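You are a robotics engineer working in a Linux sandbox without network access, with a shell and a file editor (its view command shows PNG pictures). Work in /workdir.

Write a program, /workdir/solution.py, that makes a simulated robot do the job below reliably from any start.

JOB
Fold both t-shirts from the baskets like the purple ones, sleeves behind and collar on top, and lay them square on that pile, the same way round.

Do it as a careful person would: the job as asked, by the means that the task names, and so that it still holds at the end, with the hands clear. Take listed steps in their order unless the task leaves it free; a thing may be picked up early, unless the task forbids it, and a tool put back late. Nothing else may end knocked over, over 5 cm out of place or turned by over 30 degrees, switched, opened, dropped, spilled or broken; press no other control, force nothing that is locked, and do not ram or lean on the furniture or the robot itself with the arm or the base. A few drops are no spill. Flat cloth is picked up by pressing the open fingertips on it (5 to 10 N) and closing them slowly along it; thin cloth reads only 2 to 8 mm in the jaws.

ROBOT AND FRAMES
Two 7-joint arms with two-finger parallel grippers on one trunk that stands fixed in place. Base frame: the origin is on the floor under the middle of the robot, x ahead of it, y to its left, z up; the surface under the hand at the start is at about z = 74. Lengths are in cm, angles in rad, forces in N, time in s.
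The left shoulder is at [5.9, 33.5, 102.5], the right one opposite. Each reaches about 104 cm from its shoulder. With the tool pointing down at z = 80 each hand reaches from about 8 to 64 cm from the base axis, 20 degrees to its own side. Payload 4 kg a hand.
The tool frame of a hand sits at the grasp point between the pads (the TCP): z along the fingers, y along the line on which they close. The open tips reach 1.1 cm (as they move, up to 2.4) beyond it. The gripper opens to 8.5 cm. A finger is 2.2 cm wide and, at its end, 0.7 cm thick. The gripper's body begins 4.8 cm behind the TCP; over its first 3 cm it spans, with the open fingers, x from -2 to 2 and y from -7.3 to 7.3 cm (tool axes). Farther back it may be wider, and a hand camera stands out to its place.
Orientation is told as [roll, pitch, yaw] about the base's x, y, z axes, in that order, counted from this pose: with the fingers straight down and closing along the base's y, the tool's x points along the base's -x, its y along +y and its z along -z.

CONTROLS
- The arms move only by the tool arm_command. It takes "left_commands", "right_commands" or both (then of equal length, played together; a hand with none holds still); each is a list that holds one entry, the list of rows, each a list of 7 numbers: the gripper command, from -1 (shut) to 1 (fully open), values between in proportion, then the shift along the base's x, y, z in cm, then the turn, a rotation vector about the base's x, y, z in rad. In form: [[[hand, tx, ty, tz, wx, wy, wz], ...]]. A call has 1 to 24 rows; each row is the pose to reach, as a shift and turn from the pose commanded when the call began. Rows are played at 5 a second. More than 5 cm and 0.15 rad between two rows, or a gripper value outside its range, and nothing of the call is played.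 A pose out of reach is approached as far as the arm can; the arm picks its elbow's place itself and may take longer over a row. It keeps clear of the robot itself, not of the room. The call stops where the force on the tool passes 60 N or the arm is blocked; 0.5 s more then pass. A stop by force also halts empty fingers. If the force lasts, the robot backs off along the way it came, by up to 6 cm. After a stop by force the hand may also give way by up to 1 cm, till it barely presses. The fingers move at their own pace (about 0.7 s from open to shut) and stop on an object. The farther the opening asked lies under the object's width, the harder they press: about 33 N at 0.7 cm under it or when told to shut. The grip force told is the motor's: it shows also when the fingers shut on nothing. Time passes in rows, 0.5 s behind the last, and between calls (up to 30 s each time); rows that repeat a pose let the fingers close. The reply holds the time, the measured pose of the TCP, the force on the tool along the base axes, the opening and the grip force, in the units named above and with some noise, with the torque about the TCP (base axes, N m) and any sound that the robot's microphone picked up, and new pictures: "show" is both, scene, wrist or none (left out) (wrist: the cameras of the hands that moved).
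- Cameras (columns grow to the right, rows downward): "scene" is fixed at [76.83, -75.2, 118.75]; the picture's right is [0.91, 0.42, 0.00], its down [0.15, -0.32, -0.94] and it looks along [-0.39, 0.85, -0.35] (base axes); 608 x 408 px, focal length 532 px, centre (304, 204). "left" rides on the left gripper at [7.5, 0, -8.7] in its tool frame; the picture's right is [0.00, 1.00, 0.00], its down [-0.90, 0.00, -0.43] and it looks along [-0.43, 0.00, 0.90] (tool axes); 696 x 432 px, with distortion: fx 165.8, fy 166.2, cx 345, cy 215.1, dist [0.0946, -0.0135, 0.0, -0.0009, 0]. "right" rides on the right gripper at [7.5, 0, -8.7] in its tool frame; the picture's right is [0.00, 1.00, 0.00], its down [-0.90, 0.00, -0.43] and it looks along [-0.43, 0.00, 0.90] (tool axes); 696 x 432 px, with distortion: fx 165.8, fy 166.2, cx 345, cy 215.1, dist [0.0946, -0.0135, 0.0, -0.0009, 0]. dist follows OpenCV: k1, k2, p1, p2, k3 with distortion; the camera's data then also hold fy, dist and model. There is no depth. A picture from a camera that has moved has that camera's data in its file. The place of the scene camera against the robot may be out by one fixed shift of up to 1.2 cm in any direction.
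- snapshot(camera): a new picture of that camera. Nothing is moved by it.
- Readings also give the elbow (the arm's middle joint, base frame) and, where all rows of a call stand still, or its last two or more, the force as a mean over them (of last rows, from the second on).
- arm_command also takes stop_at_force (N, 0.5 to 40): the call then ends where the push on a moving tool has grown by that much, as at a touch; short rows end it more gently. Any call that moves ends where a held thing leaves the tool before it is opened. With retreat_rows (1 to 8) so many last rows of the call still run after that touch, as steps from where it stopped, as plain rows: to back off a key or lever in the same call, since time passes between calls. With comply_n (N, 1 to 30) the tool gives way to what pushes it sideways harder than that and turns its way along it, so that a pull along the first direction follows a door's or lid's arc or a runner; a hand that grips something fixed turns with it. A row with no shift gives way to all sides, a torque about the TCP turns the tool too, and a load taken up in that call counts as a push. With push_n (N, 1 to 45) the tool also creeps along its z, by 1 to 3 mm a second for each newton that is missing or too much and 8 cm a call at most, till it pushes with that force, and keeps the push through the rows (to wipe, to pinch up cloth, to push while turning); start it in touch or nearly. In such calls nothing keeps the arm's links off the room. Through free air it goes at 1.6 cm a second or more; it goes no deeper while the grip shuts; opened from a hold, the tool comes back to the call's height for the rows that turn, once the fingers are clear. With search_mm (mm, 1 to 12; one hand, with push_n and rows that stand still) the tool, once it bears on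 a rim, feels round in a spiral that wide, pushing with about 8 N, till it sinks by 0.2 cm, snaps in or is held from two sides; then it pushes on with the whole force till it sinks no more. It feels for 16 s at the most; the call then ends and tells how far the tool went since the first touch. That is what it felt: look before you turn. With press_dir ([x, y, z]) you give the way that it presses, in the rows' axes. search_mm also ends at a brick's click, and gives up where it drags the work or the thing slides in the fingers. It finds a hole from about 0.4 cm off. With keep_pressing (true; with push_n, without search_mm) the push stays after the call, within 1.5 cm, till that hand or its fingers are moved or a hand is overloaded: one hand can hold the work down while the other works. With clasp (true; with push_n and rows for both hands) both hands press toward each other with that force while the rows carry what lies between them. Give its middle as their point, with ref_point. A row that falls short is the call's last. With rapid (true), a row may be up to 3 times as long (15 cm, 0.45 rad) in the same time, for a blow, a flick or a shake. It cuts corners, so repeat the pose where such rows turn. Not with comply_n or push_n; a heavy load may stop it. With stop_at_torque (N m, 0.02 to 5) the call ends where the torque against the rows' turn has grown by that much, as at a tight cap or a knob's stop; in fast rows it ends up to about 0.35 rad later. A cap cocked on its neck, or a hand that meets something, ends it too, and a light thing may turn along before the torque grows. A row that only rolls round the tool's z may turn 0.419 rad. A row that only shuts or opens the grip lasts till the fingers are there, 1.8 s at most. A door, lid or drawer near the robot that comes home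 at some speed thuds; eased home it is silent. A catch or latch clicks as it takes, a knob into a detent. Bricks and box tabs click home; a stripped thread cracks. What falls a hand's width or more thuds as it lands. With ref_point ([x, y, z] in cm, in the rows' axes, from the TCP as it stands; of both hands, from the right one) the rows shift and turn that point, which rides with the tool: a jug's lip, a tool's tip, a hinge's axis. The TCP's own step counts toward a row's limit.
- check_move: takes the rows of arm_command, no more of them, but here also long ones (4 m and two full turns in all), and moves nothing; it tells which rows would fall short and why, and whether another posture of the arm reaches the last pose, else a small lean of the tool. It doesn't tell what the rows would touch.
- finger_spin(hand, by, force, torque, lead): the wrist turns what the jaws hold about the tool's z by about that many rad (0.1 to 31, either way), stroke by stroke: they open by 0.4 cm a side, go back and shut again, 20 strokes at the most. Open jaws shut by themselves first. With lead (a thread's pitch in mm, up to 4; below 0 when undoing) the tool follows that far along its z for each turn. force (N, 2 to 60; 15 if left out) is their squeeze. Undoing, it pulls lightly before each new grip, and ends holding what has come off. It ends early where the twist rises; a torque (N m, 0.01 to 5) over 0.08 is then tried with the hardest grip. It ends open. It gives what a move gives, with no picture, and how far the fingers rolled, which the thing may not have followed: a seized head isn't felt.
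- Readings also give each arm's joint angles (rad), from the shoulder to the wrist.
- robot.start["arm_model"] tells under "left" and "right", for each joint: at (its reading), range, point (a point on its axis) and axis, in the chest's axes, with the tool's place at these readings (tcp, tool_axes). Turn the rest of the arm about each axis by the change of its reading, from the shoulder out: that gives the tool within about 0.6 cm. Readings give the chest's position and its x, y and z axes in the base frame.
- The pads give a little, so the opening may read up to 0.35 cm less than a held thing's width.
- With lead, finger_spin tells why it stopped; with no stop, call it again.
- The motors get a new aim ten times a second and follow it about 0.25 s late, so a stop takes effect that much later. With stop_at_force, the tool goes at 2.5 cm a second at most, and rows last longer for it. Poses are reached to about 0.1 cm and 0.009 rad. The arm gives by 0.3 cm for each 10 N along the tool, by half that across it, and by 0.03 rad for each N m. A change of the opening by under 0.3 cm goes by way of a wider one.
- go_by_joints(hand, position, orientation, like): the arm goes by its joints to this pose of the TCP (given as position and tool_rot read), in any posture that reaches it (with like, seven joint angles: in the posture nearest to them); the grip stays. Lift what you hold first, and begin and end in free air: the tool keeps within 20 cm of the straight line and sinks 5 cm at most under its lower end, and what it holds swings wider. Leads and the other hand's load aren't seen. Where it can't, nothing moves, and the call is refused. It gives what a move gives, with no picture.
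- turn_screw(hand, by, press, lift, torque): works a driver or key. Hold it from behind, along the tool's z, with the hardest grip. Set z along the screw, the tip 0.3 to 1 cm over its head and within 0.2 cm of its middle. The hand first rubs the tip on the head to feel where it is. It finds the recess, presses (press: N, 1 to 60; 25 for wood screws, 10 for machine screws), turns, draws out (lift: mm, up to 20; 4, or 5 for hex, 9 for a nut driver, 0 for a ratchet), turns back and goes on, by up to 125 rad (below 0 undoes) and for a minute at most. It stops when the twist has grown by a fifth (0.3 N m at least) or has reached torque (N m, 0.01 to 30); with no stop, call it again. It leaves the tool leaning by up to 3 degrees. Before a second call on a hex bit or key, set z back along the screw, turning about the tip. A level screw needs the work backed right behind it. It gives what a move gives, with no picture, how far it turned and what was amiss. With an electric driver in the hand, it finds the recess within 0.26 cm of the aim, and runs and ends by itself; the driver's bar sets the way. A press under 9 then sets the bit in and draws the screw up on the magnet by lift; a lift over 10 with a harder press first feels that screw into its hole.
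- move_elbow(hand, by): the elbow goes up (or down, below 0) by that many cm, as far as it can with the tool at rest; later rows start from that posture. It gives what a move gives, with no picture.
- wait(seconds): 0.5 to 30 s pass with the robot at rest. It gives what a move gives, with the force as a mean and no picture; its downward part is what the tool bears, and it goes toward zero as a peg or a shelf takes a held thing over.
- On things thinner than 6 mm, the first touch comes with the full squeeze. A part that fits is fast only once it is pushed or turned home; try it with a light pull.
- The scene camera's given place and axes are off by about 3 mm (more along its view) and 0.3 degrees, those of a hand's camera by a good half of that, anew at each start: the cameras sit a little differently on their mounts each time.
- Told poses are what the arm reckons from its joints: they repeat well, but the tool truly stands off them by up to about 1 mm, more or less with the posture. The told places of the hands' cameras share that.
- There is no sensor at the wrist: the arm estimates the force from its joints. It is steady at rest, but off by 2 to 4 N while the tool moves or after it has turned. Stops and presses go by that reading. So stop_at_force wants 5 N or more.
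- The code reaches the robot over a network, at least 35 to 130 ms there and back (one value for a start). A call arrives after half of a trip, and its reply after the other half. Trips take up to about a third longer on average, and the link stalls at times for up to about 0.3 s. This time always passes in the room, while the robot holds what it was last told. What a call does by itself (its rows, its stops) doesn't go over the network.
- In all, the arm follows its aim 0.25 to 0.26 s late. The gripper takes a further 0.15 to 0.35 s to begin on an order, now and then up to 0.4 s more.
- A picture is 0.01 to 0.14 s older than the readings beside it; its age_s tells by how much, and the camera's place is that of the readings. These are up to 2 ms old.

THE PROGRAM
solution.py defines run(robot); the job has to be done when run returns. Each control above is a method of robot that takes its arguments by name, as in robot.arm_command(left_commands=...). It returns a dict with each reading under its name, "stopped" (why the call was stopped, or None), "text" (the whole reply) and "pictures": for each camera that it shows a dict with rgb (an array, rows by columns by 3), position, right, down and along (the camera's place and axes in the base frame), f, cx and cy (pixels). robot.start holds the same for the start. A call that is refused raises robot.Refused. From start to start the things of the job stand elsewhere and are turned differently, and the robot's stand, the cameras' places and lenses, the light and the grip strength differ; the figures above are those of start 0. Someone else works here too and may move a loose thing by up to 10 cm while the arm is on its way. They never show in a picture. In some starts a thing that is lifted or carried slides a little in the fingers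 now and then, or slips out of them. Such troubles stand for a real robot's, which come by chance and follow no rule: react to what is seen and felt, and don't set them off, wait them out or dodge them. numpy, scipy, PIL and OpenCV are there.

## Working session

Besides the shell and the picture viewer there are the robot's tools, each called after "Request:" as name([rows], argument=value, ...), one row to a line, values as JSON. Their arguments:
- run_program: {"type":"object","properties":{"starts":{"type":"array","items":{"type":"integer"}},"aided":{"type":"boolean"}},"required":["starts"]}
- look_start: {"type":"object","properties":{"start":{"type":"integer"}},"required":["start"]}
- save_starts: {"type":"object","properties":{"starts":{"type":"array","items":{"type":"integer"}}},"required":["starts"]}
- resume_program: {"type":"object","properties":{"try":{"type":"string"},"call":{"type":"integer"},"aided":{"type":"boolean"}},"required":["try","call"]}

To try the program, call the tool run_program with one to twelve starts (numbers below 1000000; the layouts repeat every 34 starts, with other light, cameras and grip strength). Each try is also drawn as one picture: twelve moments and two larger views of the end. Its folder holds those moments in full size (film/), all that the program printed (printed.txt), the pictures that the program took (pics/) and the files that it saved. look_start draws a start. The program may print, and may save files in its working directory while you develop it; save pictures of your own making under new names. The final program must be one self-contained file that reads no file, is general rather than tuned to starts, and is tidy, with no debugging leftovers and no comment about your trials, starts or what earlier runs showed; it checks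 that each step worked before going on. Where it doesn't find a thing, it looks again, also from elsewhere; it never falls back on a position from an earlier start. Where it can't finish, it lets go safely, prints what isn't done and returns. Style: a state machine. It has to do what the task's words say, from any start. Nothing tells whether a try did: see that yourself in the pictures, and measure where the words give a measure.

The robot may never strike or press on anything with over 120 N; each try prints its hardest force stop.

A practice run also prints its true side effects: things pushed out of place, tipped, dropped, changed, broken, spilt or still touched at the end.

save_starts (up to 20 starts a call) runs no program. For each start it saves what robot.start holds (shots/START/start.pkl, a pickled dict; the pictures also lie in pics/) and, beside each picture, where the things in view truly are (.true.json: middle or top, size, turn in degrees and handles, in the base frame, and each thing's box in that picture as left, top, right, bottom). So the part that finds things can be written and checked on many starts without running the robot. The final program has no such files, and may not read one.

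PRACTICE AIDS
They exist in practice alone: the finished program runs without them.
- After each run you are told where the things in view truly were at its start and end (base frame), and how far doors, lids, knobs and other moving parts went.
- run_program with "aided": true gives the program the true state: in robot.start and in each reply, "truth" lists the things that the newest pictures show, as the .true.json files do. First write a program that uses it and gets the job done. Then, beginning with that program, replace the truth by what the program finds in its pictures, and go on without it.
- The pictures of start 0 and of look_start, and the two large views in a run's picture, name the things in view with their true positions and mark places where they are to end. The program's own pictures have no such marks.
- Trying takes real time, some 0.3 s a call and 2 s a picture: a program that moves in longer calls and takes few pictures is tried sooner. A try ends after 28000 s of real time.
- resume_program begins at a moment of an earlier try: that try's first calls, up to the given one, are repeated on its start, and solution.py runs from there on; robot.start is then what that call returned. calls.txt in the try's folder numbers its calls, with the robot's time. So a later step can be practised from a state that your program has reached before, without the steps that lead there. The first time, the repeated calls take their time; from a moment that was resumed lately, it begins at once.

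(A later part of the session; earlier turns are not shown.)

```bash
cd /workdir; sed -n 1,330p src/p3_job.py
```

```text
# ---------------------------------------------------------------- the job

CONE_HEADING, CONE_LENGTH = 142.0, 48.0
FOLDED_WIDTH, FOLDED_LENGTH = 18.7, 22.7
PINCH_WIDTH, PINCH_INSET = 3.0, 1.2
SIDE_ALLOWANCE, CROSS_ALLOWANCE = vec(3.8, 1.2), 7.0
PRESS = {"push_n": 7, "press_dir": [0, 0, -1]}


class Job:
    """The states of the job. Each does one step, checks it and returns the next state."""

    def __init__(self, robot):
        self.robot, self.arms = robot, Arms(robot)
        self.front = self.wall = self.near = self.middle = None
        self.pile = self.pile_home = self.basket_home = self.package = self.top_hue = None
        self.baskets, self.waiting = {}, list(HANDS)
        self.shirt = self.hem = self.body = None
        self.ends, self.lays, self.hem_lays, self.face_up = [], 0, 0, False
        self.fallback, self.pile_fetched = self.survey, False

    # ------------------------------------------------------------ looking

    def note_obstacles(self):
        wall = Box(vec(60, self.wall + 48), 0.0, (300, 100), 300.0)
        rims = [part for basket in self.baskets.values() for part in basket.walls()]
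        self.arms.obstacles = [box for box in [wall, self.pile, self.package] + rims if box]

    def safe_height(self):
        return (self.pile.top if self.pile else PILE_TOP) + 7

    def go_to(self, poses):
        """Takes empty hands to poses in the air."""
        self.arms.move(self.arms.way_to(poses, self.safe_height()))
        for hand in poses:
            self.arms.straighten(hand)

    def parked(self, hand):
        """A pose in which a hand is out of the other's way."""
        y = min(max(self.middle + 42, 45), self.wall - 14) if hand == "left" else min(self.middle - 42, -45)
        return pose((44, y), 106, 0, OPEN)

    def viewpoints(self, places, z):
        """The best poses from which some hands look down on their places, and their cost."""
        return self.arms.choose({hand: view_options(places[hand], z) if hand in places else (self.parked(hand)[None], 0.0) for hand in HANDS})

    def look_at(self, places, z=TABLE):
        self.go_to(self.viewpoints(places, z)[0])
        return self.arms.pictures(places)

    def look_over(self, centre, z=TABLE):
        """Pictures from above a place, by both hands if both get there, else by the nearer one."""
        places = {hand: centre + vec(0, 11 * SIDE[hand]) for hand in HANDS}
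        if self.viewpoints(places, z)[1] > 75:
            places = {min(HANDS, key=lambda hand: length(centre - self.arms.shoulder[hand][:2])): centre}
        return self.look_at(places, z)

    def shirt_in(self, pictures, centre, span, z=TABLE + 0.6):
        """The shirt that is being folded, as far as it shows in these pictures."""
        view = TopView(pictures, z, centre, span)
        for side in self.waiting[1:]:
            view.seen &= ~view.covered_by(self.baskets[side], 0.5)
        if self.top_hue is not None:
            view.rgb[view.covered_by(self.pile, 5.0) & (np.abs(hue(view.rgb) - self.top_hue) < 0.17)] = 0
        return find_shirt(view, self.front, self.baskets.values())

    def see_shirt(self, expected=None):
        """Looks for the shirt where it is expected, then all over the table."""
        work = vec(self.near + 19, self.middle)
        places = [work if expected is None else expected, work, self.baskets[self.waiting[0]].centre, self.pile.centre]
        for place in places:
            shirt = self.shirt_in(self.look_over(place), place + vec(8, 0), (90, 120))
            if shirt and length(shirt.centre - place) > 19:
                shirt = self.shirt_in(self.look_over(shirt.centre), shirt.centre, 80)
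            if shirt:
                return shirt
        raise Trouble("the shirt was not found")

    def see_basket(self, side):
        known = self.baskets[side]
        for ahead, inward in ((-3, 0), (-10, 14), (8, 14)):
            pictures = self.look_at({side: known.centre + vec(ahead, -SIDE[side] * inward)}, TABLE - 6)
            found = find_basket(pictures, known.centre, 12)
            if found:
                self.baskets[side] = found
                self.note_obstacles()
                return pictures
        raise Trouble("a basket was not found")

    def see_pile(self):
        for offset in ((0, 0), (-12, -12), (4, -18)):
            pictures = self.look_over(self.pile.centre + offset, self.pile.top - 12)
            if self.read_pile(pictures, 12, 30):
                return pictures
        raise Trouble("the pile was not found")

    def read_pile(self, pictures, reach, swing):
        found = find_pile(pictures, self.pile, reach, swing)
        self.pile = found or self.pile
        self.note_obstacles()
        return found is not None

    # ------------------------------------------------------------ getting ready

    def survey(self):
        """Finds the table, the wall, the pile and both baskets."""
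        first = [self.robot.start["pictures"][hand] for hand in HANDS]
        heaps = find_heaps(first)
        x = min(heap[0] for heap in heaps) - 5 if heaps else self.arms.at["left"][0]
        y = max([heap[1] for heap in heaps] + [self.arms.at["left"][1]]) - 12
        for ahead, apart in ((0, 48), (-10, 40), (10, 55), (20, 40)):
            places = {"left": (x + ahead, y), "right": (x + ahead, y - apart)}
            self.go_to(self.arms.eased({hand: pose(np.maximum(xy, (47, -np.inf)), 110, 0, OPEN, (15, 0)) for hand, xy in places.items()}))
            pictures = self.arms.pictures()
            if self.read_table(first, pictures):
                self.note_obstacles()
                return self.make_room
        raise Trouble("the pile and the two baskets were not all found")

    def read_table(self, earlier, pictures):
        purple, heaps = find_purple(pictures), find_heaps(pictures)
        if purple is None or len(heaps) < 2:
            return False
        baskets = [find_basket(pictures, heap, 8) for heap in heaps]
        pile = find_pile(pictures, Box(purple, 0.0, PILE_SIZE, PILE_TOP), 8, 45)
        front = find_table_edge(earlier + pictures, 0, -1, (0, -80), (min(heap[0] for heap in heaps) - 8, 110))
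        wall = find_table_edge(pictures, 1, 1, (0, purple[1] + 9), (130, purple[1] + 45))
        if any(thing is None for thing in (pile, front, wall, *baskets)):
            return False
        self.pile, self.front, self.wall, self.baskets = pile, front, wall, dict(zip(HANDS, baskets))
        self.arms.wall, self.near = wall, np.clip(30, front + 2, front + 6)
        self.middle = baskets[0].corners()[:, 1].min() - 24
        return True

    def make_room(self):
        """Slides the right-hand basket aside, so that a shirt can lie between the two."""
        self.fallback = self.make_room
        if self.basket_home is None:
            self.see_basket("right")
            self.basket_home = self.baskets["right"]
        aside = min(self.basket_home.centre[1], self.middle - 24 - BASKET_SIZE[1] / 2)
        self.slide_basket(replace(self.basket_home, centre=vec(self.front + 15, aside), angle=0.0))
        return self.next_shirt

    def slide_basket(self, goal):
        """Takes the right-hand basket by its inner wall and slides it to a place."""
        arms, hand = self.arms, "right"
        for _ in range(4):
            basket = self.baskets[hand]
            turn = wrap(goal.angle - basket.angle, 180)
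            if length(goal.centre - basket.centre) < 1.8 and abs(turn) < 6:
                return
            grip, end = (box.point(0, BASKET_SIZE[1] / 2 - 0.2) for box in (basket, goal))
            arms.obstacles = [box for box in arms.obstacles if basket.distance(box.centre) > 0]
            options = pinch_options(grip, BASKET_TOP - 2.4, basket.angle, 3.6, twist_cost=1000)
            q = arms.choose({hand: arms.suited(hand, options, (end - grip, turn))})[0][hand]
            arms.move(arms.way_to({hand: changed(q, rise=3.5)}, self.safe_height()))
            arms.move([{hand: q}], stop_at_force=12)
            arms.move([{hand: changed(q, width=0)}])
            if arms.holds(hand):
                q = changed(q, end - grip, turn=turn)
                arms.move([{hand: changed(q, width=0)}], step=2.5)
                self.baskets[hand] = goal
            arms.move([{hand: q}])
            self.see_basket(hand)
        raise Trouble("the basket would not go to its place")

    # ------------------------------------------------------------ handling cloth

    def carry(self, choices, route, step=4.4, careful=False):
        """Pinches the cloth by the best of several sets of options, and takes it along a route."""
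        arms = self.arms

        def whole_route(grips):
            above = {hand: changed(q, rise=6.0 if careful else 1.0) for hand, q in grips.items()}
            return [arms.way_to(above, self.safe_height()), route({hand: changed(q, width=0) for hand, q in grips.items()})]

        grips, (approach, path) = arms.plan(choices, whole_route)
        arms.move(approach)
        if careful:
            arms.move([{hand: changed(q, rise=1.0) for hand, q in grips.items()}], stop_at_force=12)
        arms.move([{hand: arms.at[hand] for hand in grips}], least_rows=3, **PRESS)
        arms.move([{hand: changed(arms.at[hand], width=0) for hand in grips}], **PRESS)
        if not all(arms.holds(hand) for hand in grips):
            self.let_go(grips)
            raise Trouble("the fingers shut on nothing")
        arms.move(path, step)
        if not all(arms.holds(hand) for hand in grips):
            raise Trouble("the cloth slipped out")
        return list(grips)

    def let_go(self, hands, back=(0.0, 0.0)):
        opened = {hand: changed(self.arms.at[hand], width=3.5) for hand in hands}
        clear = {hand: changed(q, back, rise=1.5) for hand, q in opened.items()}
        self.arms.move([opened] * 3 + [clear, self.arms.eased({hand: changed(q, rise=6) for hand, q in clear.items()})])

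    def tip_options(self, tip, inset=PINCH_INSET):
        """Ways to pinch a tip of the shirt, closing across the way it points."""
        outward, places = self.shirt.outward(tip), self.shirt.inner_points(1.2)
        rims = [part for basket in self.baskets.values() for part in basket.walls()]
        room = np.min([box.distance(places) for box in rims] + [np.abs(self.pile.distance(places)), places[:, 0] - self.front + 0.8], 0)
        xy = places[(length(places - tip + inset * outward) + 10 * np.maximum(2.8 - room, 0)).argmin()]
        in_basket = any(basket.distance(xy) < 0 for basket in self.baskets.values())
        level = self.pile.top if self.pile.distance(xy) < 0 else TABLE + 0.5 * in_basket
        return pinch_options(xy, level, wrap(heading(outward), 180), PINCH_WIDTH, twist_cost=0.5)

    # ------------------------------------------------------------ spreading a shirt

    def next_shirt(self):
        if not self.waiting:
            return self.tidy_up
        self.fallback, self.ends, self.lays, self.hem_lays = self.inspect, [], 0, 0
        side = self.waiting[0]
        self.shirt = self.shirt_in(self.see_basket(side), self.baskets[side].centre, 50, TABLE + 1.5)
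        return self.lay_by_one_end if self.shirt else self.inspect

    def inspect(self):
        """Looks at how the shirt lies and picks the step that brings it nearer to lying flat and face down."""
        self.lays += 1
        if self.lays > 30:
            return self.give_up
        self.shirt = self.see_shirt()
        self.hem = find_hem(self.shirt, self.front)
        if self.hem:
            self.body, self.face_up = flat_body(self.shirt, self.hem), self.face_up or self.shirt.shows_print()
            wished = vec(self.near + SHIRT_LENGTH / 2, self.middle)
            if self.body and not self.face_up and abs(self.body.angle) < 9 and length(self.body.centre - wished) < 5:
                return self.fold_sides
            if self.hem_lays < 5:
                return self.lay_by_hem
        self.hem_lays, self.face_up = 0, False
        return self.lay_by_two_ends if self.ends else self.lay_by_one_end

    def cone_route(self, hand, q, turn):
        """Lifts the shirt by one point till it hangs, and draws it out across the table."""
        end = vec(max(self.front + 7, 34), self.middle + 13)
        top = end - CONE_LENGTH * towards(CONE_HEADING)
        at = lambda xy, z, share=1.0: {hand: pose(xy, z, q[YAW] + turn * share)}
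        lifted = np.maximum(q[:2], (38, -np.inf))
        wishes = [{hand: changed(q, z=max(q[2], 98))}, at(lifted, 128, 0.2), at((lifted + top) / 2, 128, 0.7), at(top, 124), at(end, TABLE + 2)]
        return self.arms.through({hand: q}, wishes)

    def lay_by_one_end(self):
        arms, shirt = self.arms, self.shirt
        tips = shirt.tips()
        tip = tips[(length(tips - shirt.centre) - 8 * (tips[:, 0] < self.front + 2)).argmax()]
        hand = min(HANDS, key=lambda hand: length(tip - arms.shoulder[hand][:2]))
        turn = wrap(CONE_HEADING - heading(shirt.outward(tip)))
        turns = lambda yaw: turn + 360 * np.round((arms.bearing(hand, vec(self.near + 20, self.middle)) - yaw - turn) / 360)
        poses, costs = self.tip_options(tip, 1.6)
        options = arms.windable(hand, (poses, costs), vec(self.near + 20, self.middle), turns(poses[:, YAW]))
        self.go_to({OTHER[hand]: self.parked(OTHER[hand])})
        self.carry([{hand: options}], lambda grips: self.cone_route(hand, grips[hand], turns(grips[hand][YAW])), careful=True)
        return self.drop_ends([hand], [2])

    def drop_ends(self, hands, credits):
        """Lets go and notes where; a credit tells how often that end of the shirt may yet be taken again."""
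        self.ends = [(self.arms.at[hand][:2], credit) for hand, credit in zip(hands, credits)]
        self.let_go(hands)
        return self.inspect

    def next_ends(self):
        """The end of the shirt that is taken again, its credit, and the end that hung lowest."""
        tips = self.shirt.tips()
        if len(self.ends) == 1:
            (kept, credit), way = self.ends[0], towards(CONE_HEADING)
            spans = length(tips - kept)
            base = tips[spans > spans.max() - 7]
            lowest = base[(base @ rotated(way, 90.0)).argmax()]
        else:
            (first, _), (second, _) = self.ends
            lowest = tips[np.abs((tips - first) @ rotated(unit(second - first), 90.0)).argmax()]
            kept, credit = max(self.ends, key=lambda end: length(end[0] - lowest) + 30 * (end[1] > 0))
        around = self.shirt.outline[length(self.shirt.outline - kept) < 6]
        if len(around) == 0:
            raise Trouble("the shirt does not lie where it was let go")
        return around[(around @ unit(kept - self.shirt.centre)).argmax()], credit, lowest

    def pair_route(self, grips, turn, stations):
        """Takes two held points along stations (middle, height, distance apart), their line turning at first."""
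        left, right = (grips[hand][:2] for hand in HANDS)
        lifted = {hand: changed(q, rise=12) for hand, q in grips.items()}
        first, z, apart = stations[0]
        halfway = ((left + right) / 4 + first / 2, (z + TABLE + 12) / 2, min(apart, length(left - right)))
        wishes = [lifted]
        for share, (centre, z, apart) in [(0.5, halfway)] + [(1.0, station) for station in stations]:
            half = apart / 2 * towards(heading(left - right) + share * turn)
            wishes.append({hand: changed(q, centre + SIDE[hand] * half - q[:2], z=z, turn=share * turn) for hand, q in grips.items()})
        return wishes

    def lay_by_two_ends(self):
        """Hangs the shirt between an end that was held before and the end that then hung lowest."""
        kept, credit, lowest = self.next_ends()
        points = dict(zip(HANDS, sorted((kept, lowest), key=lambda point: -point[1])))
        apart, turn = length(kept - lowest) - 1.0, wrap(90 - heading(points["left"] - points["right"]))
        self.ends = []
        if apart < 26:
            return self.lay_by_one_end
        at = lambda ahead, z, most=99: (vec(self.near + ahead, self.middle), z, min(apart, most))
        stations = [at(28, 114), at(37, 110), at(20, 93), at(5, 80, 41)]

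        def route(grips):
            wishes = self.pair_route(grips, turn, stations)
            return self.arms.through(grips, wishes[:1] + [{hand: q * UPRIGHT for hand, q in wish.items()} for wish in wishes[1:]])

        ends = {hand: vec(self.near + 20, self.middle + 20 * SIDE[hand]) for hand in HANDS}
        self.carry([{hand: self.arms.windable(hand, self.tip_options(points[hand]), ends[hand], turn) for hand in HANDS}], route, careful=True)
        return self.drop_ends(HANDS, [credit - 1 if points[hand] is kept else 2 for hand in HANDS])

    def lay_by_hem(self):
        """Hangs the shirt from its hem and lays it flat; if the hands would have to cross, a quarter turn comes first."""
        hem, arms = self.hem, self.arms
        turn = wrap(180 * self.face_up - hem.angle)
        crossing = abs(turn) > 112
        way = -1 if self.face_up != crossing else 1
        corners = {hand: hem.point(-PINCH_INSET, way * SIDE[hand] * (hem.size[1] / 2 - PINCH_INSET + 0.3)) for hand in HANDS}
        apart = np.clip(hem.size[1] - 1.0, 27.0, 29.0)
        if crossing:
            turn = wrap(turn + 180) - 90
            stations = [(vec(self.near + 22, self.middle + aside), z, apart) for aside, z in ((14, 119), (15, 105), (-14, TABLE + 1.8))]
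        else:
            profile = ((4, 119), (-1, 117), (10, 106.5), (23, 93.5), (35, 82), (40, 77), (42.5, TABLE + 1.6))
            stations = [(vec(self.near + ahead, self.middle), z, apart) for ahead, z in profile]
        last = {hand: stations[-1][0] + SIDE[hand] * apart / 2 * unit(rotated(corners["left"] - corners["right"], turn)) for hand in HANDS}
        options = {hand: arms.suited(hand, pinch_options(corners[hand], TABLE, wrap(hem.angle, 180), PINCH_WIDTH, twist_cost=0.4),
                                     (last[hand] - corners[hand], turn)) for hand in HANDS}
        self.hem_lays, self.face_up = self.hem_lays + 1, False
        self.carry([options], lambda grips: arms.through(grips, self.pair_route(grips, turn, stations)))
```

```bash
cd /workdir; sed -n 330,600p src/p3_job.py
```

```text
        self.carry([options], lambda grips: arms.through(grips, self.pair_route(grips, turn, stations)))
        self.face_up = crossing and way > 0
        return self.drop_ends(HANDS, [2, 2])

    # ------------------------------------------------------------ folding

    def fold(self, points, angle, travels, way, lean, height):
        """Pinches two points and turns the cloth over, each point going its own distance in one direction."""
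        arms = self.arms

        def route(grips):
            travel = {hand: travels[length(np.subtract(points, q[:2])).argmin()] for hand, q in grips.items()}
            ends = arms.eased({hand: pitched(changed(q, way * travel[hand], height), -way, max(lean + q[TILT] @ way, 0))
                               for hand, q in grips.items()})
            arc = lambda hand, turned: changed(grips[hand] + (ends[hand] - grips[hand]) * (1 - np.cos(turned)) / 2,
                                               rise=0.36 * travel[hand] * np.sin(turned))
            return [arms.eased({hand: arc(hand, turned) for hand in HANDS}) for turned in np.pi * np.arange(1, 6) / 6] + [ends]

        choices = [{hand: arms.suited(hand, pinch_options(points[index], TABLE, angle, PINCH_WIDTH, twist_cost=0.4), (way * travels[index], 0))
                    for hand, index in zip(HANDS, order)} for order in ((0, 1), (1, 0))]
        self.ends = []
        self.let_go(self.carry(choices, route, step=2.5))

    def fold_sides(self):
        """Folds each side with its sleeve onto the back."""
        body = self.body
        stations = vec(12.0, body.size[0] - 2.5) - body.size[0] / 2
        checks = np.linspace(-0.36, 0.44, 12) * body.size[0]
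        for side, end in ((1, 1), (-1, 0)):
            reaches = side * self.shirt.extents(body, 0, stations)[end] - PINCH_INSET
            points = [body.point(along, side * reach) for along, reach in zip(stations, reaches)]
            travels = 2 * (reaches - FOLDED_WIDTH / 2) - SIDE_ALLOWANCE
            self.fold(points, body.angle, travels, -side * towards(body.angle + 90), 25.0, 1.6)
            self.shirt = self.see_shirt()
            if np.abs(side * self.shirt.extents(body, 0, checks)[end] - FOLDED_WIDTH / 2).max() > 3.0:
                raise Trouble("a side did not fold straight")
        return self.fold_across

    def fold_across(self):
        """Folds the lower half onto the upper."""
        strip = self.shirt.rectangle(self.body.angle)
        collar = self.shirt.extents(strip, 1, np.arange(-7.0, 7.1, 2.0))[0].min()
        along = strip.size[0] / 2 - 1.6
        sides = self.shirt.extents(strip, 0, [along - 1])[:, 0] + vec(1, -1) * PINCH_INSET
        travel = 2 * (along - collar - FOLDED_LENGTH) - CROSS_ALLOWANCE
        self.fold([strip.point(along, across) for across in sides], strip.angle, [travel] * 2, -towards(strip.angle), 35.0, 4.0)
        centre = strip.point(collar + FOLDED_LENGTH / 2, 0)
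        self.shirt = self.shirt_in(self.look_over(centre, TABLE - 8), centre, 70, TABLE + 1.2) or self.see_shirt()
        package = self.shirt.rectangle(strip.angle)
        if np.abs(np.subtract(package.size, PILE_SIZE)).max() > 3.0 or self.shirt.overhang(package) > 3.0:
            raise Trouble("the folded shirt is not square or not of the pile's size")
        self.package = replace(package, top=TABLE + 4.5)
        return self.fetch_pile

    # ------------------------------------------------------------ moving the pile

    def watching(self, hand, y):
        """A pose from which a hand's camera sees the pile, from beside the other hand's work."""
        shoulder = self.arms.shoulder[hand][:2]
        offset = vec(self.pile.centre[0] - 26, min(y, self.wall - 15)) - shoulder
        xy = shoulder + unit(offset) * np.clip(length(offset), 32, 80)
        sight = self.pile.centre - xy
        return pose(xy, 104, heading(sight), OPEN, unit(sight) * (heading(vec(104 - TABLE, length(sight))) - 12))

    def pushing(self, hand, box, along, side, gap, before, stiffness):
        """The best station with one hand's shut fingers against the lowest shirt of the pile and the other watching."""
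        xy = box.point(along, side * (PILE_SIZE[1] / 2 + PAD_HALF_WIDTH + gap))
        ahead, inward, twist = combinations(np.arange(0, 67, 3), np.arange(-3, 31, 3), np.arange(-120, 121, 15)).T
        tilts = rotated(np.column_stack([ahead, -side * inward]), box.angle)
        change = 0.5 * length(tilts - before[TILT]) + np.abs(box.angle + twist - before[YAW])
        costs = 0.3 * ahead + np.abs(inward - 15) + 0.2 * np.abs(twist - 80 * side) + stiffness * change
        present, self.pile = self.pile, box
        self.note_obstacles()
        view = self.watching(OTHER[hand], box.centre[1] + 10 * side - 40 * SIDE[hand])
        best = self.arms.choose({hand: variations(pose(xy, TABLE + 1.3, box.angle), tilts, twist, costs), OTHER[hand]: free_options(view)})
        self.pile = present
        self.note_obstacles()
        return best

    def slide_pile(self, goal):
        """Pushes the pile sideways to a place in short strokes, steering by where the push is set."""
        arms, stance = self.arms, None
        for _ in range(16):
            pile = self.pile
            aside = pile.local(goal.centre)[1]
            if abs(aside) < 1.5 or (stance and aside * stance[1] > 0):
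                break
            side, stroke = -np.sign(aside), min(abs(aside), 8.0)
            drift = np.clip(pile.local(goal.centre)[0] / max(min(abs(aside), 12), 4), -0.25, 0.25)
            turn = np.clip(0.8 * (goal.angle - pile.angle), -stroke, stroke)
            along = np.clip(-side * 60 * np.radians(turn) / stroke, -3, 3) - drift * PILE_SIZE[1] / 2
            then = replace(pile, centre=pile.point(drift * stroke, -side * stroke), angle=pile.angle + turn)
            plans = []
            for hand in HANDS:
                in_touch = stance == (hand, side)
                start, cost = self.pushing(hand, pile, along, side, 0.7 if in_touch else 1.3, arms.at[hand], 0.6 if in_touch else 0.05)
                end, more = self.pushing(hand, then, along, side, 0.0, start[hand], 0.6)
                plans.append((cost + more + 150 * (hand == "right"), hand, start, end))
            _, hand, start, end = min(plans, key=lambda plan: plan[0])
            if stance != (hand, side):
                self.leave_pile(stance)
                arms.move(arms.way_to({**start, hand: changed(start[hand], z=pile.top + 1)}, self.safe_height()))
                arms.move([start], stop_at_force=12)
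            stance = hand, side
            arms.move([start, end], step=2.0)
            self.pile = then
            if not self.read_pile(arms.pictures([OTHER[hand]]), 4, 15):
                self.leave_pile(stance)
                stance = None
                self.see_pile()
        self.leave_pile(stance)

    def leave_pile(self, stance):
        if stance:
            hand, side = stance
            clear = {hand: changed(self.arms.at[hand], 1.2 * side * towards(self.pile.angle + 90))}
            self.arms.move([clear, self.arms.lifted(clear, self.safe_height())])

    def fetch_pile(self):
        """Slides the pile toward the middle, no further than both hands need to lay the shirt on it."""
        self.see_pile()
        self.pile_home = self.pile_home or self.pile
        for _ in range(3):
            places = [replace(self.pile_home, centre=vec(self.pile_home.centre[0], self.pile.centre[1] - shift)) for shift in range(0, 70, 3)]
            if self.stacking(self.pile)[0] < 25:
                return self.stack
            goal = next((place for place in places if self.stacking(place)[0] < 14), None) or min(places, key=lambda place: self.stacking(place)[0])
            self.pile_fetched = True
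            self.slide_pile(replace(goal, centre=goal.centre - vec(0, 1.5)))
            self.see_pile()
        return self.stack

    def return_pile(self):
        """Slides the pile back; while a shirt is still to come, it leaves room for a hand by the wall."""
        home = self.pile_home
        goal = replace(home, centre=np.minimum(home.centre, (np.inf, self.wall - 23))) if self.waiting else home
        for _ in range(3):
            self.see_pile()
            if abs(self.pile.centre[1] - goal.centre[1]) < 2.2:
                self.pile_fetched = False
                return self.inspect if self.ends is None else self.next_shirt
            self.slide_pile(goal)
        raise Trouble("the pile would not go back to its place")

    # ------------------------------------------------------------ stacking

    def over_pile(self, pile, hand, along, z, lean, pitch):
        """A hand that holds a corner of the package's fold, camera outward, at a place along the pile."""
        q = pose(pile.point(along, SIDE[hand] * (self.package.size[1] / 2 - 2.3)), z, pile.angle + 90 * SIDE[hand], 0,
                 -SIDE[hand] * lean * towards(pile.angle + 90))
        return pitched(q, towards(pile.angle), pitch)

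    def stacking(self, pile):
        """The cost of laying the package on a pile at that place, with the best leans and pitch for it."""
        arms, span = self.arms, self.package.size[0]
        present, self.pile = self.pile, pile
        self.note_obstacles()
        leans, pitches = np.arange(-35, 46, 5), np.arange(55, 96, 10)
        costs, balls, best_pitch = {}, {}, {}
        for hand in HANDS:
            high = np.array([self.over_pile(pile, hand, span / 2 - 0.5, pile.top + span, lean, pitch) for lean in leans for pitch in pitches])
            low = np.array([self.over_pile(pile, hand, 2 - span / 2, pile.top + 3.5, lean, 55) for lean in leans])
            high_costs = arms.hindrance(hand, high)[1].reshape(len(leans), -1) + 0.1 * (pitches - 55)
            balls[hand], low_costs = arms.hindrance(hand, low)
            askew = np.abs(heading(low[:, TILT]) - arms.bearing(hand, low) - 3)
            costs[hand], best_pitch[hand] = high_costs.min(1) + low_costs + 0.3 * askew, pitches[high_costs.argmin(1)]
        total = costs["left"][:, None] + costs["right"] + np.array([arms.crowding(balls["right"], one) for one in balls["left"]])
        picked = dict(zip(HANDS, np.unravel_index(total.argmin(), total.shape)))
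        self.pile = present
        self.note_obstacles()
        return total.min(), {hand: (leans[index], best_pitch[hand][index]) for hand, index in picked.items()}

    def stack(self):
        """Lifts the package by its fold and lays it on the pile, collar first, which turns it face up."""
        arms, pile, package = self.arms, self.pile, self.package
        (span, width), stance = package.size, self.stacking(pile)[1]
        options = {}
        for hand in HANDS:
            xy = package.point(span / 2 - 1.3, SIDE[hand] * (width / 2 - 2.3))
            poses, costs = pinch_options(xy, TABLE + 0.4, package.angle + 90 * SIDE[hand], 4.5, -stance[hand][0], 2.0)
            options[hand] = poses, costs + 100 * (np.abs(poses[:, YAW] - package.angle - 90 * SIDE[hand]) > 90)
        over = lambda along, rise, share: {hand: self.over_pile(pile, hand, along, pile.top + rise, lean, 55 + share * (pitch - 55))
                                           for hand, (lean, pitch) in stance.items()}
        lay = [over(span / 2 - 0.5, span + 3, 1), over(span / 2 - 0.5, span - 2, 1), over(0, span / 2, 0.5),
               over(4.5 - span / 2, 4.2, 0), over(2 - span / 2, 2.0, 0)]

        def route(grips):
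            lifts = [{hand: changed(q, -back * towards(package.angle), rise) for hand, q in grips.items()} for back, rise in ((2, 8), (7, 18))]
            raised = {hand: changed(q, z=pile.top + span + 3) for hand, q in lifts[-1].items()}
            return arms.through(grips, lifts + [raised, lay[0]])[:-1] + lay

        self.package, self.ends = None, []
        self.note_obstacles()
        self.let_go(self.carry([options], route, step=3.0), -2.5 * towards(pile.angle))
        return self.check_stack

    def check_stack(self):
        pile = self.pile
        shirt = self.shirt_in(self.look_over(pile.centre, pile.top - 8), pile.centre, 70, pile.top + 1.2)
        if shirt is None or pile.distance(shirt.centre) > 0:
            raise Trouble("the shirt is not on the pile")
        self.laid = shirt.rectangle(pile.angle), shirt
        self.top_hue = np.median(hue(shirt.colours()))
        self.pile = replace(pile, top=pile.top + FOLDED_HEIGHT)
        self.waiting.pop(0)
        self.fallback = self.return_pile
        return self.return_pile if self.pile_fetched else self.next_shirt

    # ------------------------------------------------------------ ending, and mending what went wrong

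    def tidy_up(self):
        self.fallback = self.tidy_up
        self.see_basket("right")
        self.slide_basket(self.basket_home)
        self.go_to({hand: self.parked(hand) for hand in HANDS})
        print("Both shirts lie folded on the pile.")

    def recover(self):
        """Puts down what is held and goes back to the last state that begins with a look."""
        arms = self.arms
        holding = [hand for hand in HANDS if arms.holds(hand)]
        self.ends, self.package = [], None
        if self.fallback == self.inspect and holding:
            hand = holding[0]
            self.let_go([OTHER[hand]])
            self.go_to({OTHER[hand]: self.parked(OTHER[hand])})
            if self.pile_fetched:
                at = lambda z: {hand: pose((self.near + 10, self.middle), z, arms.at[hand][YAW])}
                arms.move(arms.through(arms.at, [{hand: changed(arms.at[hand], z=125)}, at(125), at(TABLE + 6)]))
            else:
                arms.move(self.cone_route(hand, arms.at[hand], 0.0))
                return self.drop_ends([hand], [2])
        self.let_go(HANDS)
        if self.pile_fetched and self.fallback == self.inspect:
            self.ends = None
            return self.return_pile
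        return self.fallback

    def give_up(self):
        self.let_go(HANDS)
        print(f"Not done: {len(self.waiting)} of the 2 shirts do not lie folded on the pile.")


def run(robot):
    job = Job(robot)
    state, troubles = job.survey, 0
    while state:
        try:
            state = state()
        except (Trouble, robot.Refused) as trouble:
            print(f"{state.__name__}: {trouble}")
            troubles += 1
            state = job.recover if troubles < 25 else job.give_up if troubles == 25 else None
```

```bash
cd /workdir/dev; ls; cat mk.sh e9.py x1.py ed.py brief.sh mockall.sh; cat hook*.py
```

```text
base.py
brief.sh
cam.py
core.py
devhook.py
e1.py
e2.py
e3.py
e4.py
e5.py
e6.py
e7.py
e8.py
e9.py
ed.py
exp.py
hook.py
ikdata.pkl
k1.py
k2.py
k3.py
lay.py
lay2.pkl
layouts.pkl
lib.py
mk.sh
mock.py
mockall.sh
mont.py
montage.py
seq.py
stages.py
t1.py
t2.py
t3.py
t4.py
tr.py
v1.py
v10.py
v11.py
v12.py
v2.py
v3.py
v4.py
v5.py
v6.py
v7.py
v8.py
v9.py
x1.py
#!/bin/bash
cd /workdir/dev; cat ../src/p?_*.py hook.py lay.py "$@" > /workdir/solution.py

DEV={'shirts':2,'limit':2700,'lays':9,'troubles':6}
def fake_blob(P):
    v=TopView.__new__(TopView); c=np.mean(P,0); v.cell=0.25; v.origin=c-40; v.z=74
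    v.points=v.origin+np.stack(np.meshgrid(np.arange(0,80,.25),np.arange(0,80,.25),indexing='ij'),-1)
    v.rgb=np.full((1,320,320,3),(200,170,50),np.float32); v.seen=np.ones((1,320,320),bool)
    m=cv2.fillPoly(np.zeros((320,320),np.uint8),[np.rint((np.array(P)-v.origin)/.25).astype(np.int32)[:,::-1]],1)
    return v.blobs(m,50)[0]
def install_mock(job,S):
    L=LAYOUT[START%34]; G=globals()
    G['find_heaps']=lambda p:[vec(*L['cb'][:2]),vec(*L['gb'][:2])]; G['find_purple']=lambda p:vec(*L['pile'])
    G['find_pile']=lambda p,g,a,b:g; G['find_table_edge']=lambda p,ax,*a:(L['x0'],L['pile'][1]+19.5)[ax]
    def fb(p,near,re):
        for b in job.baskets.values():
            if length(b.centre-near)<1: return b
        return [Box(vec(*L[k][:2]),L[k][2]+90,BASKET_SIZE,BASKET_TOP) for k in ('cb','gb') if length(near-L[k][:2])<1][0]
    G['find_basket']=fb
    def shirt_in(*a,**k):
        st=S['cur']; last=S['last']; o=vec(job.near,job.middle)
        if st=='next_shirt':
            side=job.waiting[0]; S['n']=0
            return fake_blob(job.baskets[side].centre+rotated(np.array([(15,0),(9,4),(4,10),(-6,10),(-12,2),(-8,-8),(3,-10),(9,-4)]),135. if side=='left' else -45.))
        if st=='inspect' and last=='lay_by_one_end': return fake_blob(job.ends[0][0]+rotated(np.array([(2,0),(-8,4),(-35,9),(-42,12),(-44,7),(-38,1),(-47,-9),(-25,-10),(-6,-2)]),142.))
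        if st=='inspect' and last=='lay_by_two_ends': return fake_blob(o+np.array([(3,22),(10,20),(11,16),(37,15),(37,-15),(11,-16),(10,-20),(3,-22)]))
        if st=='inspect': return fake_blob(o+np.array([(0,5),(5,15),(10,23),(15,20),(15,15.7),(42,15.7),(42,-15.7),(15,-15.7),(15,-19),(9,-20),(5,-15),(0,-5)]))
        if st=='fold_sides':
            S['n']+=1
            if S['n']==1: return fake_blob(o+np.array([(0,6),(2,9.3),(43,9.3),(43,-15.7),(15,-15.7),(15,-21),(8,-22),(3,-15),(0,-6)]))
            return fake_blob(o+np.array([(0,9.3),(43,9.3),(43,-9.3),(0,-9.3)]))
        if st=='fold_across': return fake_blob(o+np.array([(0,9.3),(22.7,9.3),(22.7,-9.3),(0,-9.3)]))
        return fake_blob(job.pile.corners()[[0,1,3,2]])
    job.shirt_in=shirt_in
def draw(view,blob,name,marks=()):
    im=np.zeros(view.rgb.shape[1:],np.float32)
    for k in range(len(view.rgb))[::-1]: im[view.seen[k]]=view.rgb[k][view.seen[k]]
    im=np.ascontiguousarray(im.clip(0,255).astype(np.uint8)[::-1,::-1,::-1]); H,W=im.shape[:2]
    px=lambda p:np.rint(vec(W-1,H-1)-((np.asarray(p)[...,:2]-view.origin)/view.cell)[...,::-1]).astype(np.int32)
    cv2.polylines(im,[px(blob.outline)],True,(255,0,255),1)
    for p,c in marks: cv2.circle(im,tuple(int(x) for x in px(p)),3,c,-1)
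    c=px(blob.centre); R=120 if blob.area>560 else 72
    cv2.imwrite(name,cv2.getRectSubPix(im,(2*R,2*R),(float(c[0]),float(c[1]))))
def run(robot):
    r=Spy(robot); job=Job(r); a=job.arms; S={'cur':None,'last':None,'k':0}
    if MOCK: install_mock(job,S)
    inner=job.shirt_in
    def T(): return r.truth.get({'left':'yellow t-shirt','right':'orange t-shirt'}[job.waiting[0]],{})
    def shirt_in(*x,**k):
        b=inner(*x,**k); t=T(); S['k']+=1
        if b is not None and not MOCK:
            marks=[(c,col) for c,col in zip(t.get('own_corners',[]),[(255,0,0),(255,255,0),(0,0,255),(0,120,0)])]+([(t['neck'],(0,0,0))] if 'neck' in t else [])
            draw(b.view,b,f"o_{S['k']:02d}_{S['cur'] if S['cur']!='inspect' else S['last']}.png",marks)
            bx=b.rectangle(0.); pickle.dump((b.view.origin,b.view.cell,b.view.points.shape,b.outline,t,job.body and (job.body.centre,job.body.angle,job.body.size)),open(f"b_{S['k']:02d}.pkl",'wb'))
            log(f"   seen {S['k']} c{b.centre.round(1)} area {b.area:.0f} rect {np.round(bx.size,1)} a{bx.angle:.1f} c{bx.centre.round(1)} over {b.overhang(bx):.1f} print {b.shows_print()} | top {t.get('top_z')} open {t.get('lies_open')} neck {t.get('neck')}")
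        return b
    job.shirt_in=shirt_in
    plan=a.plan
    def plan2(ch,route):
        out=plan(ch,route); log('   grips',{h:q.round(0).astype(int).tolist() for h,q in out[0].items()},'end',{h:q.round(0).astype(int).tolist() for h,q in out[1][-1][-1].items()}); return out
    a.plan=plan2
    rp=job.read_pile
    def rp2(*x):
        e=job.pile; ok=rp(*x)
        if not MOCK: log('   pile',r.n,ok,'exp',e.centre.round(1),round(e.angle,1),'est',job.pile.centre.round(1),round(job.pile.angle,1),'true',[(t['centre'][:2],t['yaw']+90) for n,t in sorted(r.truth.items()) if 'pile' in n])
        return ok
    job.read_pile=rp2
    if 'setup' in globals(): setup(job,r,S)
    state,troubles=job.survey,0
    while state:
        S['last'],S['cur']=(S['cur'] if S['cur']!='inspect' else S['last']),state.__name__; r.log(S['cur'])
        if S['cur']=='next_shirt' and 2-len(job.waiting)>=DEV['shirts'] and job.waiting: break
        if time.time()-T0>DEV.get('limit',1e9) or job.lays>DEV.get('lays',99): log('LIMIT'); break
        try: state=state()
        except (Trouble,robot.Refused) as e:
            log('TROUBLE',S['cur'],repr(e)[:200],[a.at[h].round(0).astype(int).tolist() for h in HANDS]); troubles+=1
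            state=job.recover if troubles<DEV.get('troubles',25) else None
        except Exception: log(traceback.format_exc()[-1200:]); break
    r.log('end')

DEV.update(shirts=1,limit=2100,lays=7,troubles=4)
def snap(r,name,cams=('scene',)):
    if MOCK: return
    for c in cams:
        p=r.r.snapshot(camera=c); r.keep(p); r.n+=1; r.rec.append((r.n,'snapshot',{'camera':c},{x:y for x,y in p.items() if x!='pictures'})); p=p['pictures'][c]
        cv2.imwrite(f's_{name}_{c}.png',np.asarray(p['rgb'])[:,:,::-1]); pickle.dump({k:v for k,v in p.items() if k!='rgb'},open(f's_{name}_{c}.pkl','wb'))
def setup(job,r,S):
    a=job.arms; move=a.move; S['st']=0
    def move2(path,*x,**k):
        if S['cur']=='stack' and len(path)>5 and all(q[WIDTH]==0 for q in path[0].values()):
            S['st']+=1; tag=f"{S['st']}"
            for i,part in enumerate((path[:2],path[2:-4],path[-4:-2],path[-2:])):
                move(part,*x,**k); snap(r,f'{tag}{i}',('scene',) if i!=1 else ('scene','left')); log('   stack',i,[a.at[h].round(0).astype(int).tolist() for h in HANDS],r.last['left_elbow'],[r.last[h+'_gripper_width'] for h in HANDS])
        else: move(path,*x,**k)
    a.move=move2
    cs=job.check_stack
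    def check_stack():
        out=cs(); snap(r,f"{S['st']}4",('scene',)); log('   TRUTH',[{k:v for k,v in t.items() if k not in('box',)} for n,t in r.truth.items() if 'pile' in n or job.waiting and n==('orange','yellow')[len(job.waiting)==1]+' t-shirt'])
        p=job.pile; keep=dict(a.at)
        job.go_to(a.choose({'left':view_options(p.centre,p.top,24.0),'right':(job.parked('right')[None],0.)})[0]); snap(r,f"{S['st']}5",('left','scene'))
        return out
    job.check_stack=check_stack
    mr=job.make_room
    def make_room():
        if START%4==0 and not MOCK:
            for by in (-3,15):
                e=r.last['left_elbow'],r.last['time']; a.read(r.move_elbow(hand='left',by=by)); log('   elbow',by,e,r.last['left_elbow'],r.last['time'],r.last['left_position'],r.last['text'][:200].replace('\n',' '))
        return mr()
    job.make_room=make_room
A='/workdir/src/p2_arms.py'; J='/workdir/src/p3_job.py'; V='/workdir/src/p1_vision.py'; H='/workdir/src/p0_head.py'
def sub(path,old,new,count=1):
    s=open(path).read(); assert s.count(old)==count,(path,old[:70],s.count(old)); open(path,'w').write(s.replace(old,new))
def between(path,a,b,new):
    s=open(path).read(); i=s.index(a); j=s.index(b,i) if b else len(s); open(path,'w').write(s[:i]+new+s[j:])
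#!/bin/bash
cd /workdir/runs
for d in $1_start*; do echo "=== ${d#*start}: $(grep '^\[' $d/log.txt | awk '{printf "%s ", $1}' | sed 's/\[inspect\] //g; s/lay_by_//g; s/[][]//g; s/survey make_room next_shirt //') $(tail -1 $d/log.txt | cut -d'|' -f1)"; grep 'TROUBLE\|Error\|LIMIT' $d/log.txt | sed 's/Trouble//; s/; the commanded pose.*\(["'"'"']\))/\1/' | cut -c1-${2:-170}; done
#!/bin/bash
cd /workdir/dev; export OMP_NUM_THREADS=1 OPENBLAS_NUM_THREADS=1
echo "$@" | tr ' ' '\n' | xargs -P2 -I{} sh -c 'python3 mock.py {} 2>&1 | grep -v "^Both" | cut -c1-420; grep -h "TROUBLE\|Error" /tmp/mock_start{}/log.txt | cut -c1-200 | head -3'

import os, time, traceback, pickle
START=int(os.getcwd().split('start')[-1].split('_')[0]) if 'start' in os.getcwd() else -1
MOCK='mock' in os.getcwd()
T0=time.time()
def log(*a):
    with open('log.txt','a') as f: f.write(' '.join(map(str,a))+'\n')
class Spy:
    def __init__(s,r):
        s.r=r; s.start=r.start; s.Refused=r.Refused; s.truth={}; s.n=0; s.last=r.start; s.keep(r.start); s.rec=[]
    def keep(s,rep):
        if 'left_position' in rep: s.last=rep
        for t in rep.get('truth',[]) or []:
            nm=t['name']
            if 'purple' in nm: nm='pile%d'%(t['centre'][2]>76)
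            s.truth[nm]=t
        return rep
    def __getattr__(s,k):
        f=getattr(s.r,k)
        def g(*a,**kw):
            s.n+=1; rep=s.keep(f(*a,**kw))
            s.rec.append((s.n,k,kw,{x:y for x,y in rep.items() if x!='pictures'}))
            if rep.get('stopped') or 'short' in rep.get('text',''): log('   !!',s.n,k,rep.get('stopped'),[l[:250] for l in rep['text'].split('\n') if 'short' in l])
            return rep
        return g
    def log(s,tag):
        r=s.last; o=f"[{tag}] #{s.n} t={r.get('time')} real={time.time()-T0:.0f}"
        for h in HANDS: o+=f" | {np.round(r[h+'_position'],1).tolist()} F{r[h+'_ft_force']} w{r[h+'_gripper_width']}"
        log(o)
        pickle.dump(s.rec,open('rec.pkl','wb'))
```

```bash
cd /workdir; dev/brief.sh 016 220; cat dev/lib.py dev/seq.py dev/v12.py; ls runs/016_start450 | head -80
```

```text
=== 442: one_end two_ends hem fold_sides fold_across fetch_pile stack check_stack return_pile next_shirt end  [end] #138 t=280.0 real=1573 
=== 444: one_end two_ends two_ends recover one_end two_ends two_ends two_ends two_ends hem end  [end] #108 t=255.1 real=1477 
TROUBLE lay_by_two_ends ('the fingers shut on nothing') [[72, -3, 81, 9, -3, -17, 4], [57, -27, 82, -7, -9, 53, 4]]
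LIMIT
=== 446: one_end two_ends two_ends hem two_ends hem hem hem hem end  [end] #102 t=234.8 real=1411 
LIMIT
=== 449: one_end two_ends hem fold_sides fold_across fetch_pile recover return_pile one_end two_ends two_ends two_ends hem end  [end] #165 t=364.4 real=1710 
TROUBLE fetch_pile ('stopped in row 3 (left hand): the force on the tool passed its limit at 63 N (the readings are from after the stop)' [[64, 52, 76, -1, -16, -41, 0], [38, 12, 104, 27, 31, 49, 8]]
LIMIT
=== 450: one_end two_ends hem fold_sides fold_across fetch_pile stack check_stack return_pile next_shirt end  [end] #162 t=330.7 real=1634 
=== 451: one_end two_ends hem fold_sides fold_across fetch_pile stack check_stack next_shirt end  [end] #103 t=220.2 real=1385 
=== 454: one_end two_ends hem fold_sides fold_across fetch_pile stack check_stack recover return_pile recover return_pile one_end recover one_end end  [end] #163 t=326.7 real=1616 
TROUBLE check_stack ('the shirt is not on the pile') [[66, 54, 105, 13, 0, 0, 8], [58, 23, 104, 24, 15, 0, 8]]
TROUBLE return_pile ('the pile would not go back to its place') [[74, 34, 85, 6, 15, -75, 0], [48, -5, 104, 20, 44, 62, 8]]
TROUBLE lay_by_one_end ('stopped in row 14 (left hand): the force on the tool passed its limit at 72 N (the readings are from after the stop)' [[96, 28, 90, 51, -10, -15, 3], [44, -45, 106, 0, 0, 0, 8]]
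TROUBLE lay_by_one_end ('stopped in row 16 (left hand): the force on the tool passed its limit at 63 N (the readings are from after the stop)' [[96, 27, 92, 61, -7, 5, 3], [44, -45, 106, 0, 0, 0, 8]]
=== 460: one_end two_ends hem fold_sides fold_across recover one_end two_ends two_ends two_ends two_ends end  [end] #131 t=315.8 real=1859 
TROUBLE fold_across ("the folded shirt is not square or not of the pile's size") [[58, 24, 101, 9, 0, 0, 8], [58, 2, 101, 9, 0, 0, 8]]
LIMIT
=== 465: survey recover one_end two_ends two_ends two_ends hem fold_sides fold_across fetch_pile stack check_stack next_shirt end  [end] #140 t=282.4 real=1524 
TROUBLE survey ('the pile and the two baskets were not all found') [[53, 24, 110, 15, 0, 0, 8], [53, -16, 110, 15, 0, 0, 8]]
=== 469: one_end two_ends hem fold_sides fold_across fetch_pile stack check_stack return_pile next_shirt end  [end] #135 t=262.5 real=1469 
=== 472: one_end two_ends hem fold_sides fold_across fetch_pile stack check_stack return_pile next_shirt end  [end] #153 t=315.7 real=1538 
=== 473: one_end two_ends recover one_end two_ends two_ends two_ends hem hem hem end  [end] #105 t=239.8 real=1317 
TROUBLE lay_by_two_ends ('the fingers shut on nothing') [[32, 11, 81, 0, 0, -45, 4], [60, -19, 81, 0, 0, 82, 4]]
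LIMIT
import glob,pickle,time,sys,os
sys.path.insert(0,'/workdir/dev')
exec(''.join(open(f).read() for f in sorted(glob.glob('/workdir/src/p?_*.py'))))
from cam import loadpic
exec(open('/workdir/dev/lay.py').read())
def img(view,S=None,layer=None):
    out=np.zeros(view.rgb.shape[1:],np.float32)
    for k in range(len(view.rgb))[::-1] if layer is None else [layer]: out[view.seen[k]]=view.rgb[k][view.seen[k]]
    return np.ascontiguousarray(out.clip(0,255).astype(np.uint8)[::-1,::-1,::-1])
def px(view,p):
    c=(np.asarray(p)[...,:2]-view.origin)/view.cell; H,W=view.points.shape[:2]
    return np.rint(np.stack([W-1-c[...,1],H-1-c[...,0]],-1)).astype(np.int32)
def dot(im,view,p,col,r=3): cv2.circle(im,tuple(int(v) for v in px(view,p)),r,col,-1)
def poly(im,view,P,col,closed=True): cv2.polylines(im,[px(view,P)],closed,col,1)
def sheet(ims,cols,S=None,out='/workdir/view/a.jpg'):
    if S: ims=[cv2.resize(i,(S,S),interpolation=cv2.INTER_AREA) for i in ims]
    while len(ims)%cols: ims.append(np.zeros_like(ims[0]))
    cv2.imwrite(out,np.vstack([np.hstack(ims[i:i+cols]) for i in range(0,len(ims),cols)]),[cv2.IMWRITE_JPEG_QUALITY,90])
def label(im,t,y=12): cv2.putText(im,str(t),(2,y),0,0.42,(0,0,255),1)
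def call_pics(d):
    """call number -> picture file, for the snapshots of a run."""
    rec=pickle.load(open(d+'/rec.pkl','rb')); fs=[f for f in sorted(glob.glob(d+'/pics/*.png')) if not os.path.basename(f).startswith('000')]
    return dict(zip([r[0] for r in rec if r[1]=='snapshot'],fs))
def states(d):
    return [(l[1:l.index(']')],int(l.split('#')[1].split()[0])) for l in open(d+'/log.txt') if l.startswith('[')]
import cv2,glob,sys,re,numpy as np
# usage: seq.py prefix size first-pattern starts...
pre,S,pat=sys.argv[1],int(sys.argv[2]),sys.argv[3]; rows=[]
for s in sys.argv[4:]:
    fs=sorted(glob.glob(f'/workdir/runs/{pre}_start{s}/o_*.png'))
    if pat.startswith('='): fs=[f for f in fs if re.search(pat[1:],f)]
    else:
        i=[k for k,f in enumerate(fs) if re.search(pat,f)]; fs=fs[i[0]:] if i else []
    ims=[]
    for f in fs[:1800//S]:
        im=cv2.imread(f); p=(240-im.shape[0])//2; im=cv2.resize(cv2.copyMakeBorder(im,p,p,p,p,0),(S,S),interpolation=cv2.INTER_AREA); cv2.putText(im,s+f.split('/o')[1][:-4].replace('lay_by_',''),(2,12),0,0.4,(0,0,255),1); ims.append(im)
    if ims: rows.append(np.hstack(ims))
W=max(r.shape[1] for r in rows)
cv2.imwrite('/workdir/view/a.jpg',np.vstack([cv2.copyMakeBorder(r,0,0,0,W-r.shape[1],0) for r in rows]),[cv2.IMWRITE_JPEG_QUALITY,90])
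from lib import *
def loads(f):
    p=pickle.load(open(f[:-4]+'.pkl','rb')); p['rgb']=cv2.imread(f)[:,:,::-1].copy(); return p
if __name__=='__main__':
  ims=[]
  for f in sorted(glob.glob(f'/workdir/runs/{sys.argv[1]}_start*/s_?5_left.png')):
    p=loads(f); im=cv2.imread(f)[0:300,195:495]; im=cv2.resize(im,(450,450),interpolation=cv2.INTER_CUBIC); label(im,f.split('start')[1][:9]); ims.append(im)
  sheet(ims,4)
b_01.pkl
b_02.pkl
b_03.pkl
b_04.pkl
b_05.pkl
b_06.pkl
b_07.pkl
b_08.pkl
calls.txt
film
film.png
log.txt
o_01_next_shirt.png
o_02_lay_by_one_end.png
o_03_lay_by_two_ends.png
o_04_lay_by_hem.png
o_05_fold_sides.png
o_06_fold_sides.png
o_07_fold_across.png
o_08_check_stack.png
pics
printed.txt
rec.pkl
s_10_scene.pkl
s_10_scene.png
s_11_left.pkl
s_11_left.png
s_11_scene.pkl
s_11_scene.png
s_12_scene.pkl
s_12_scene.png
s_13_scene.pkl
s_13_scene.png
s_14_scene.pkl
s_14_scene.png
s_15_left.pkl
s_15_left.png
s_15_scene.pkl
s_15_scene.png
solution.py
```

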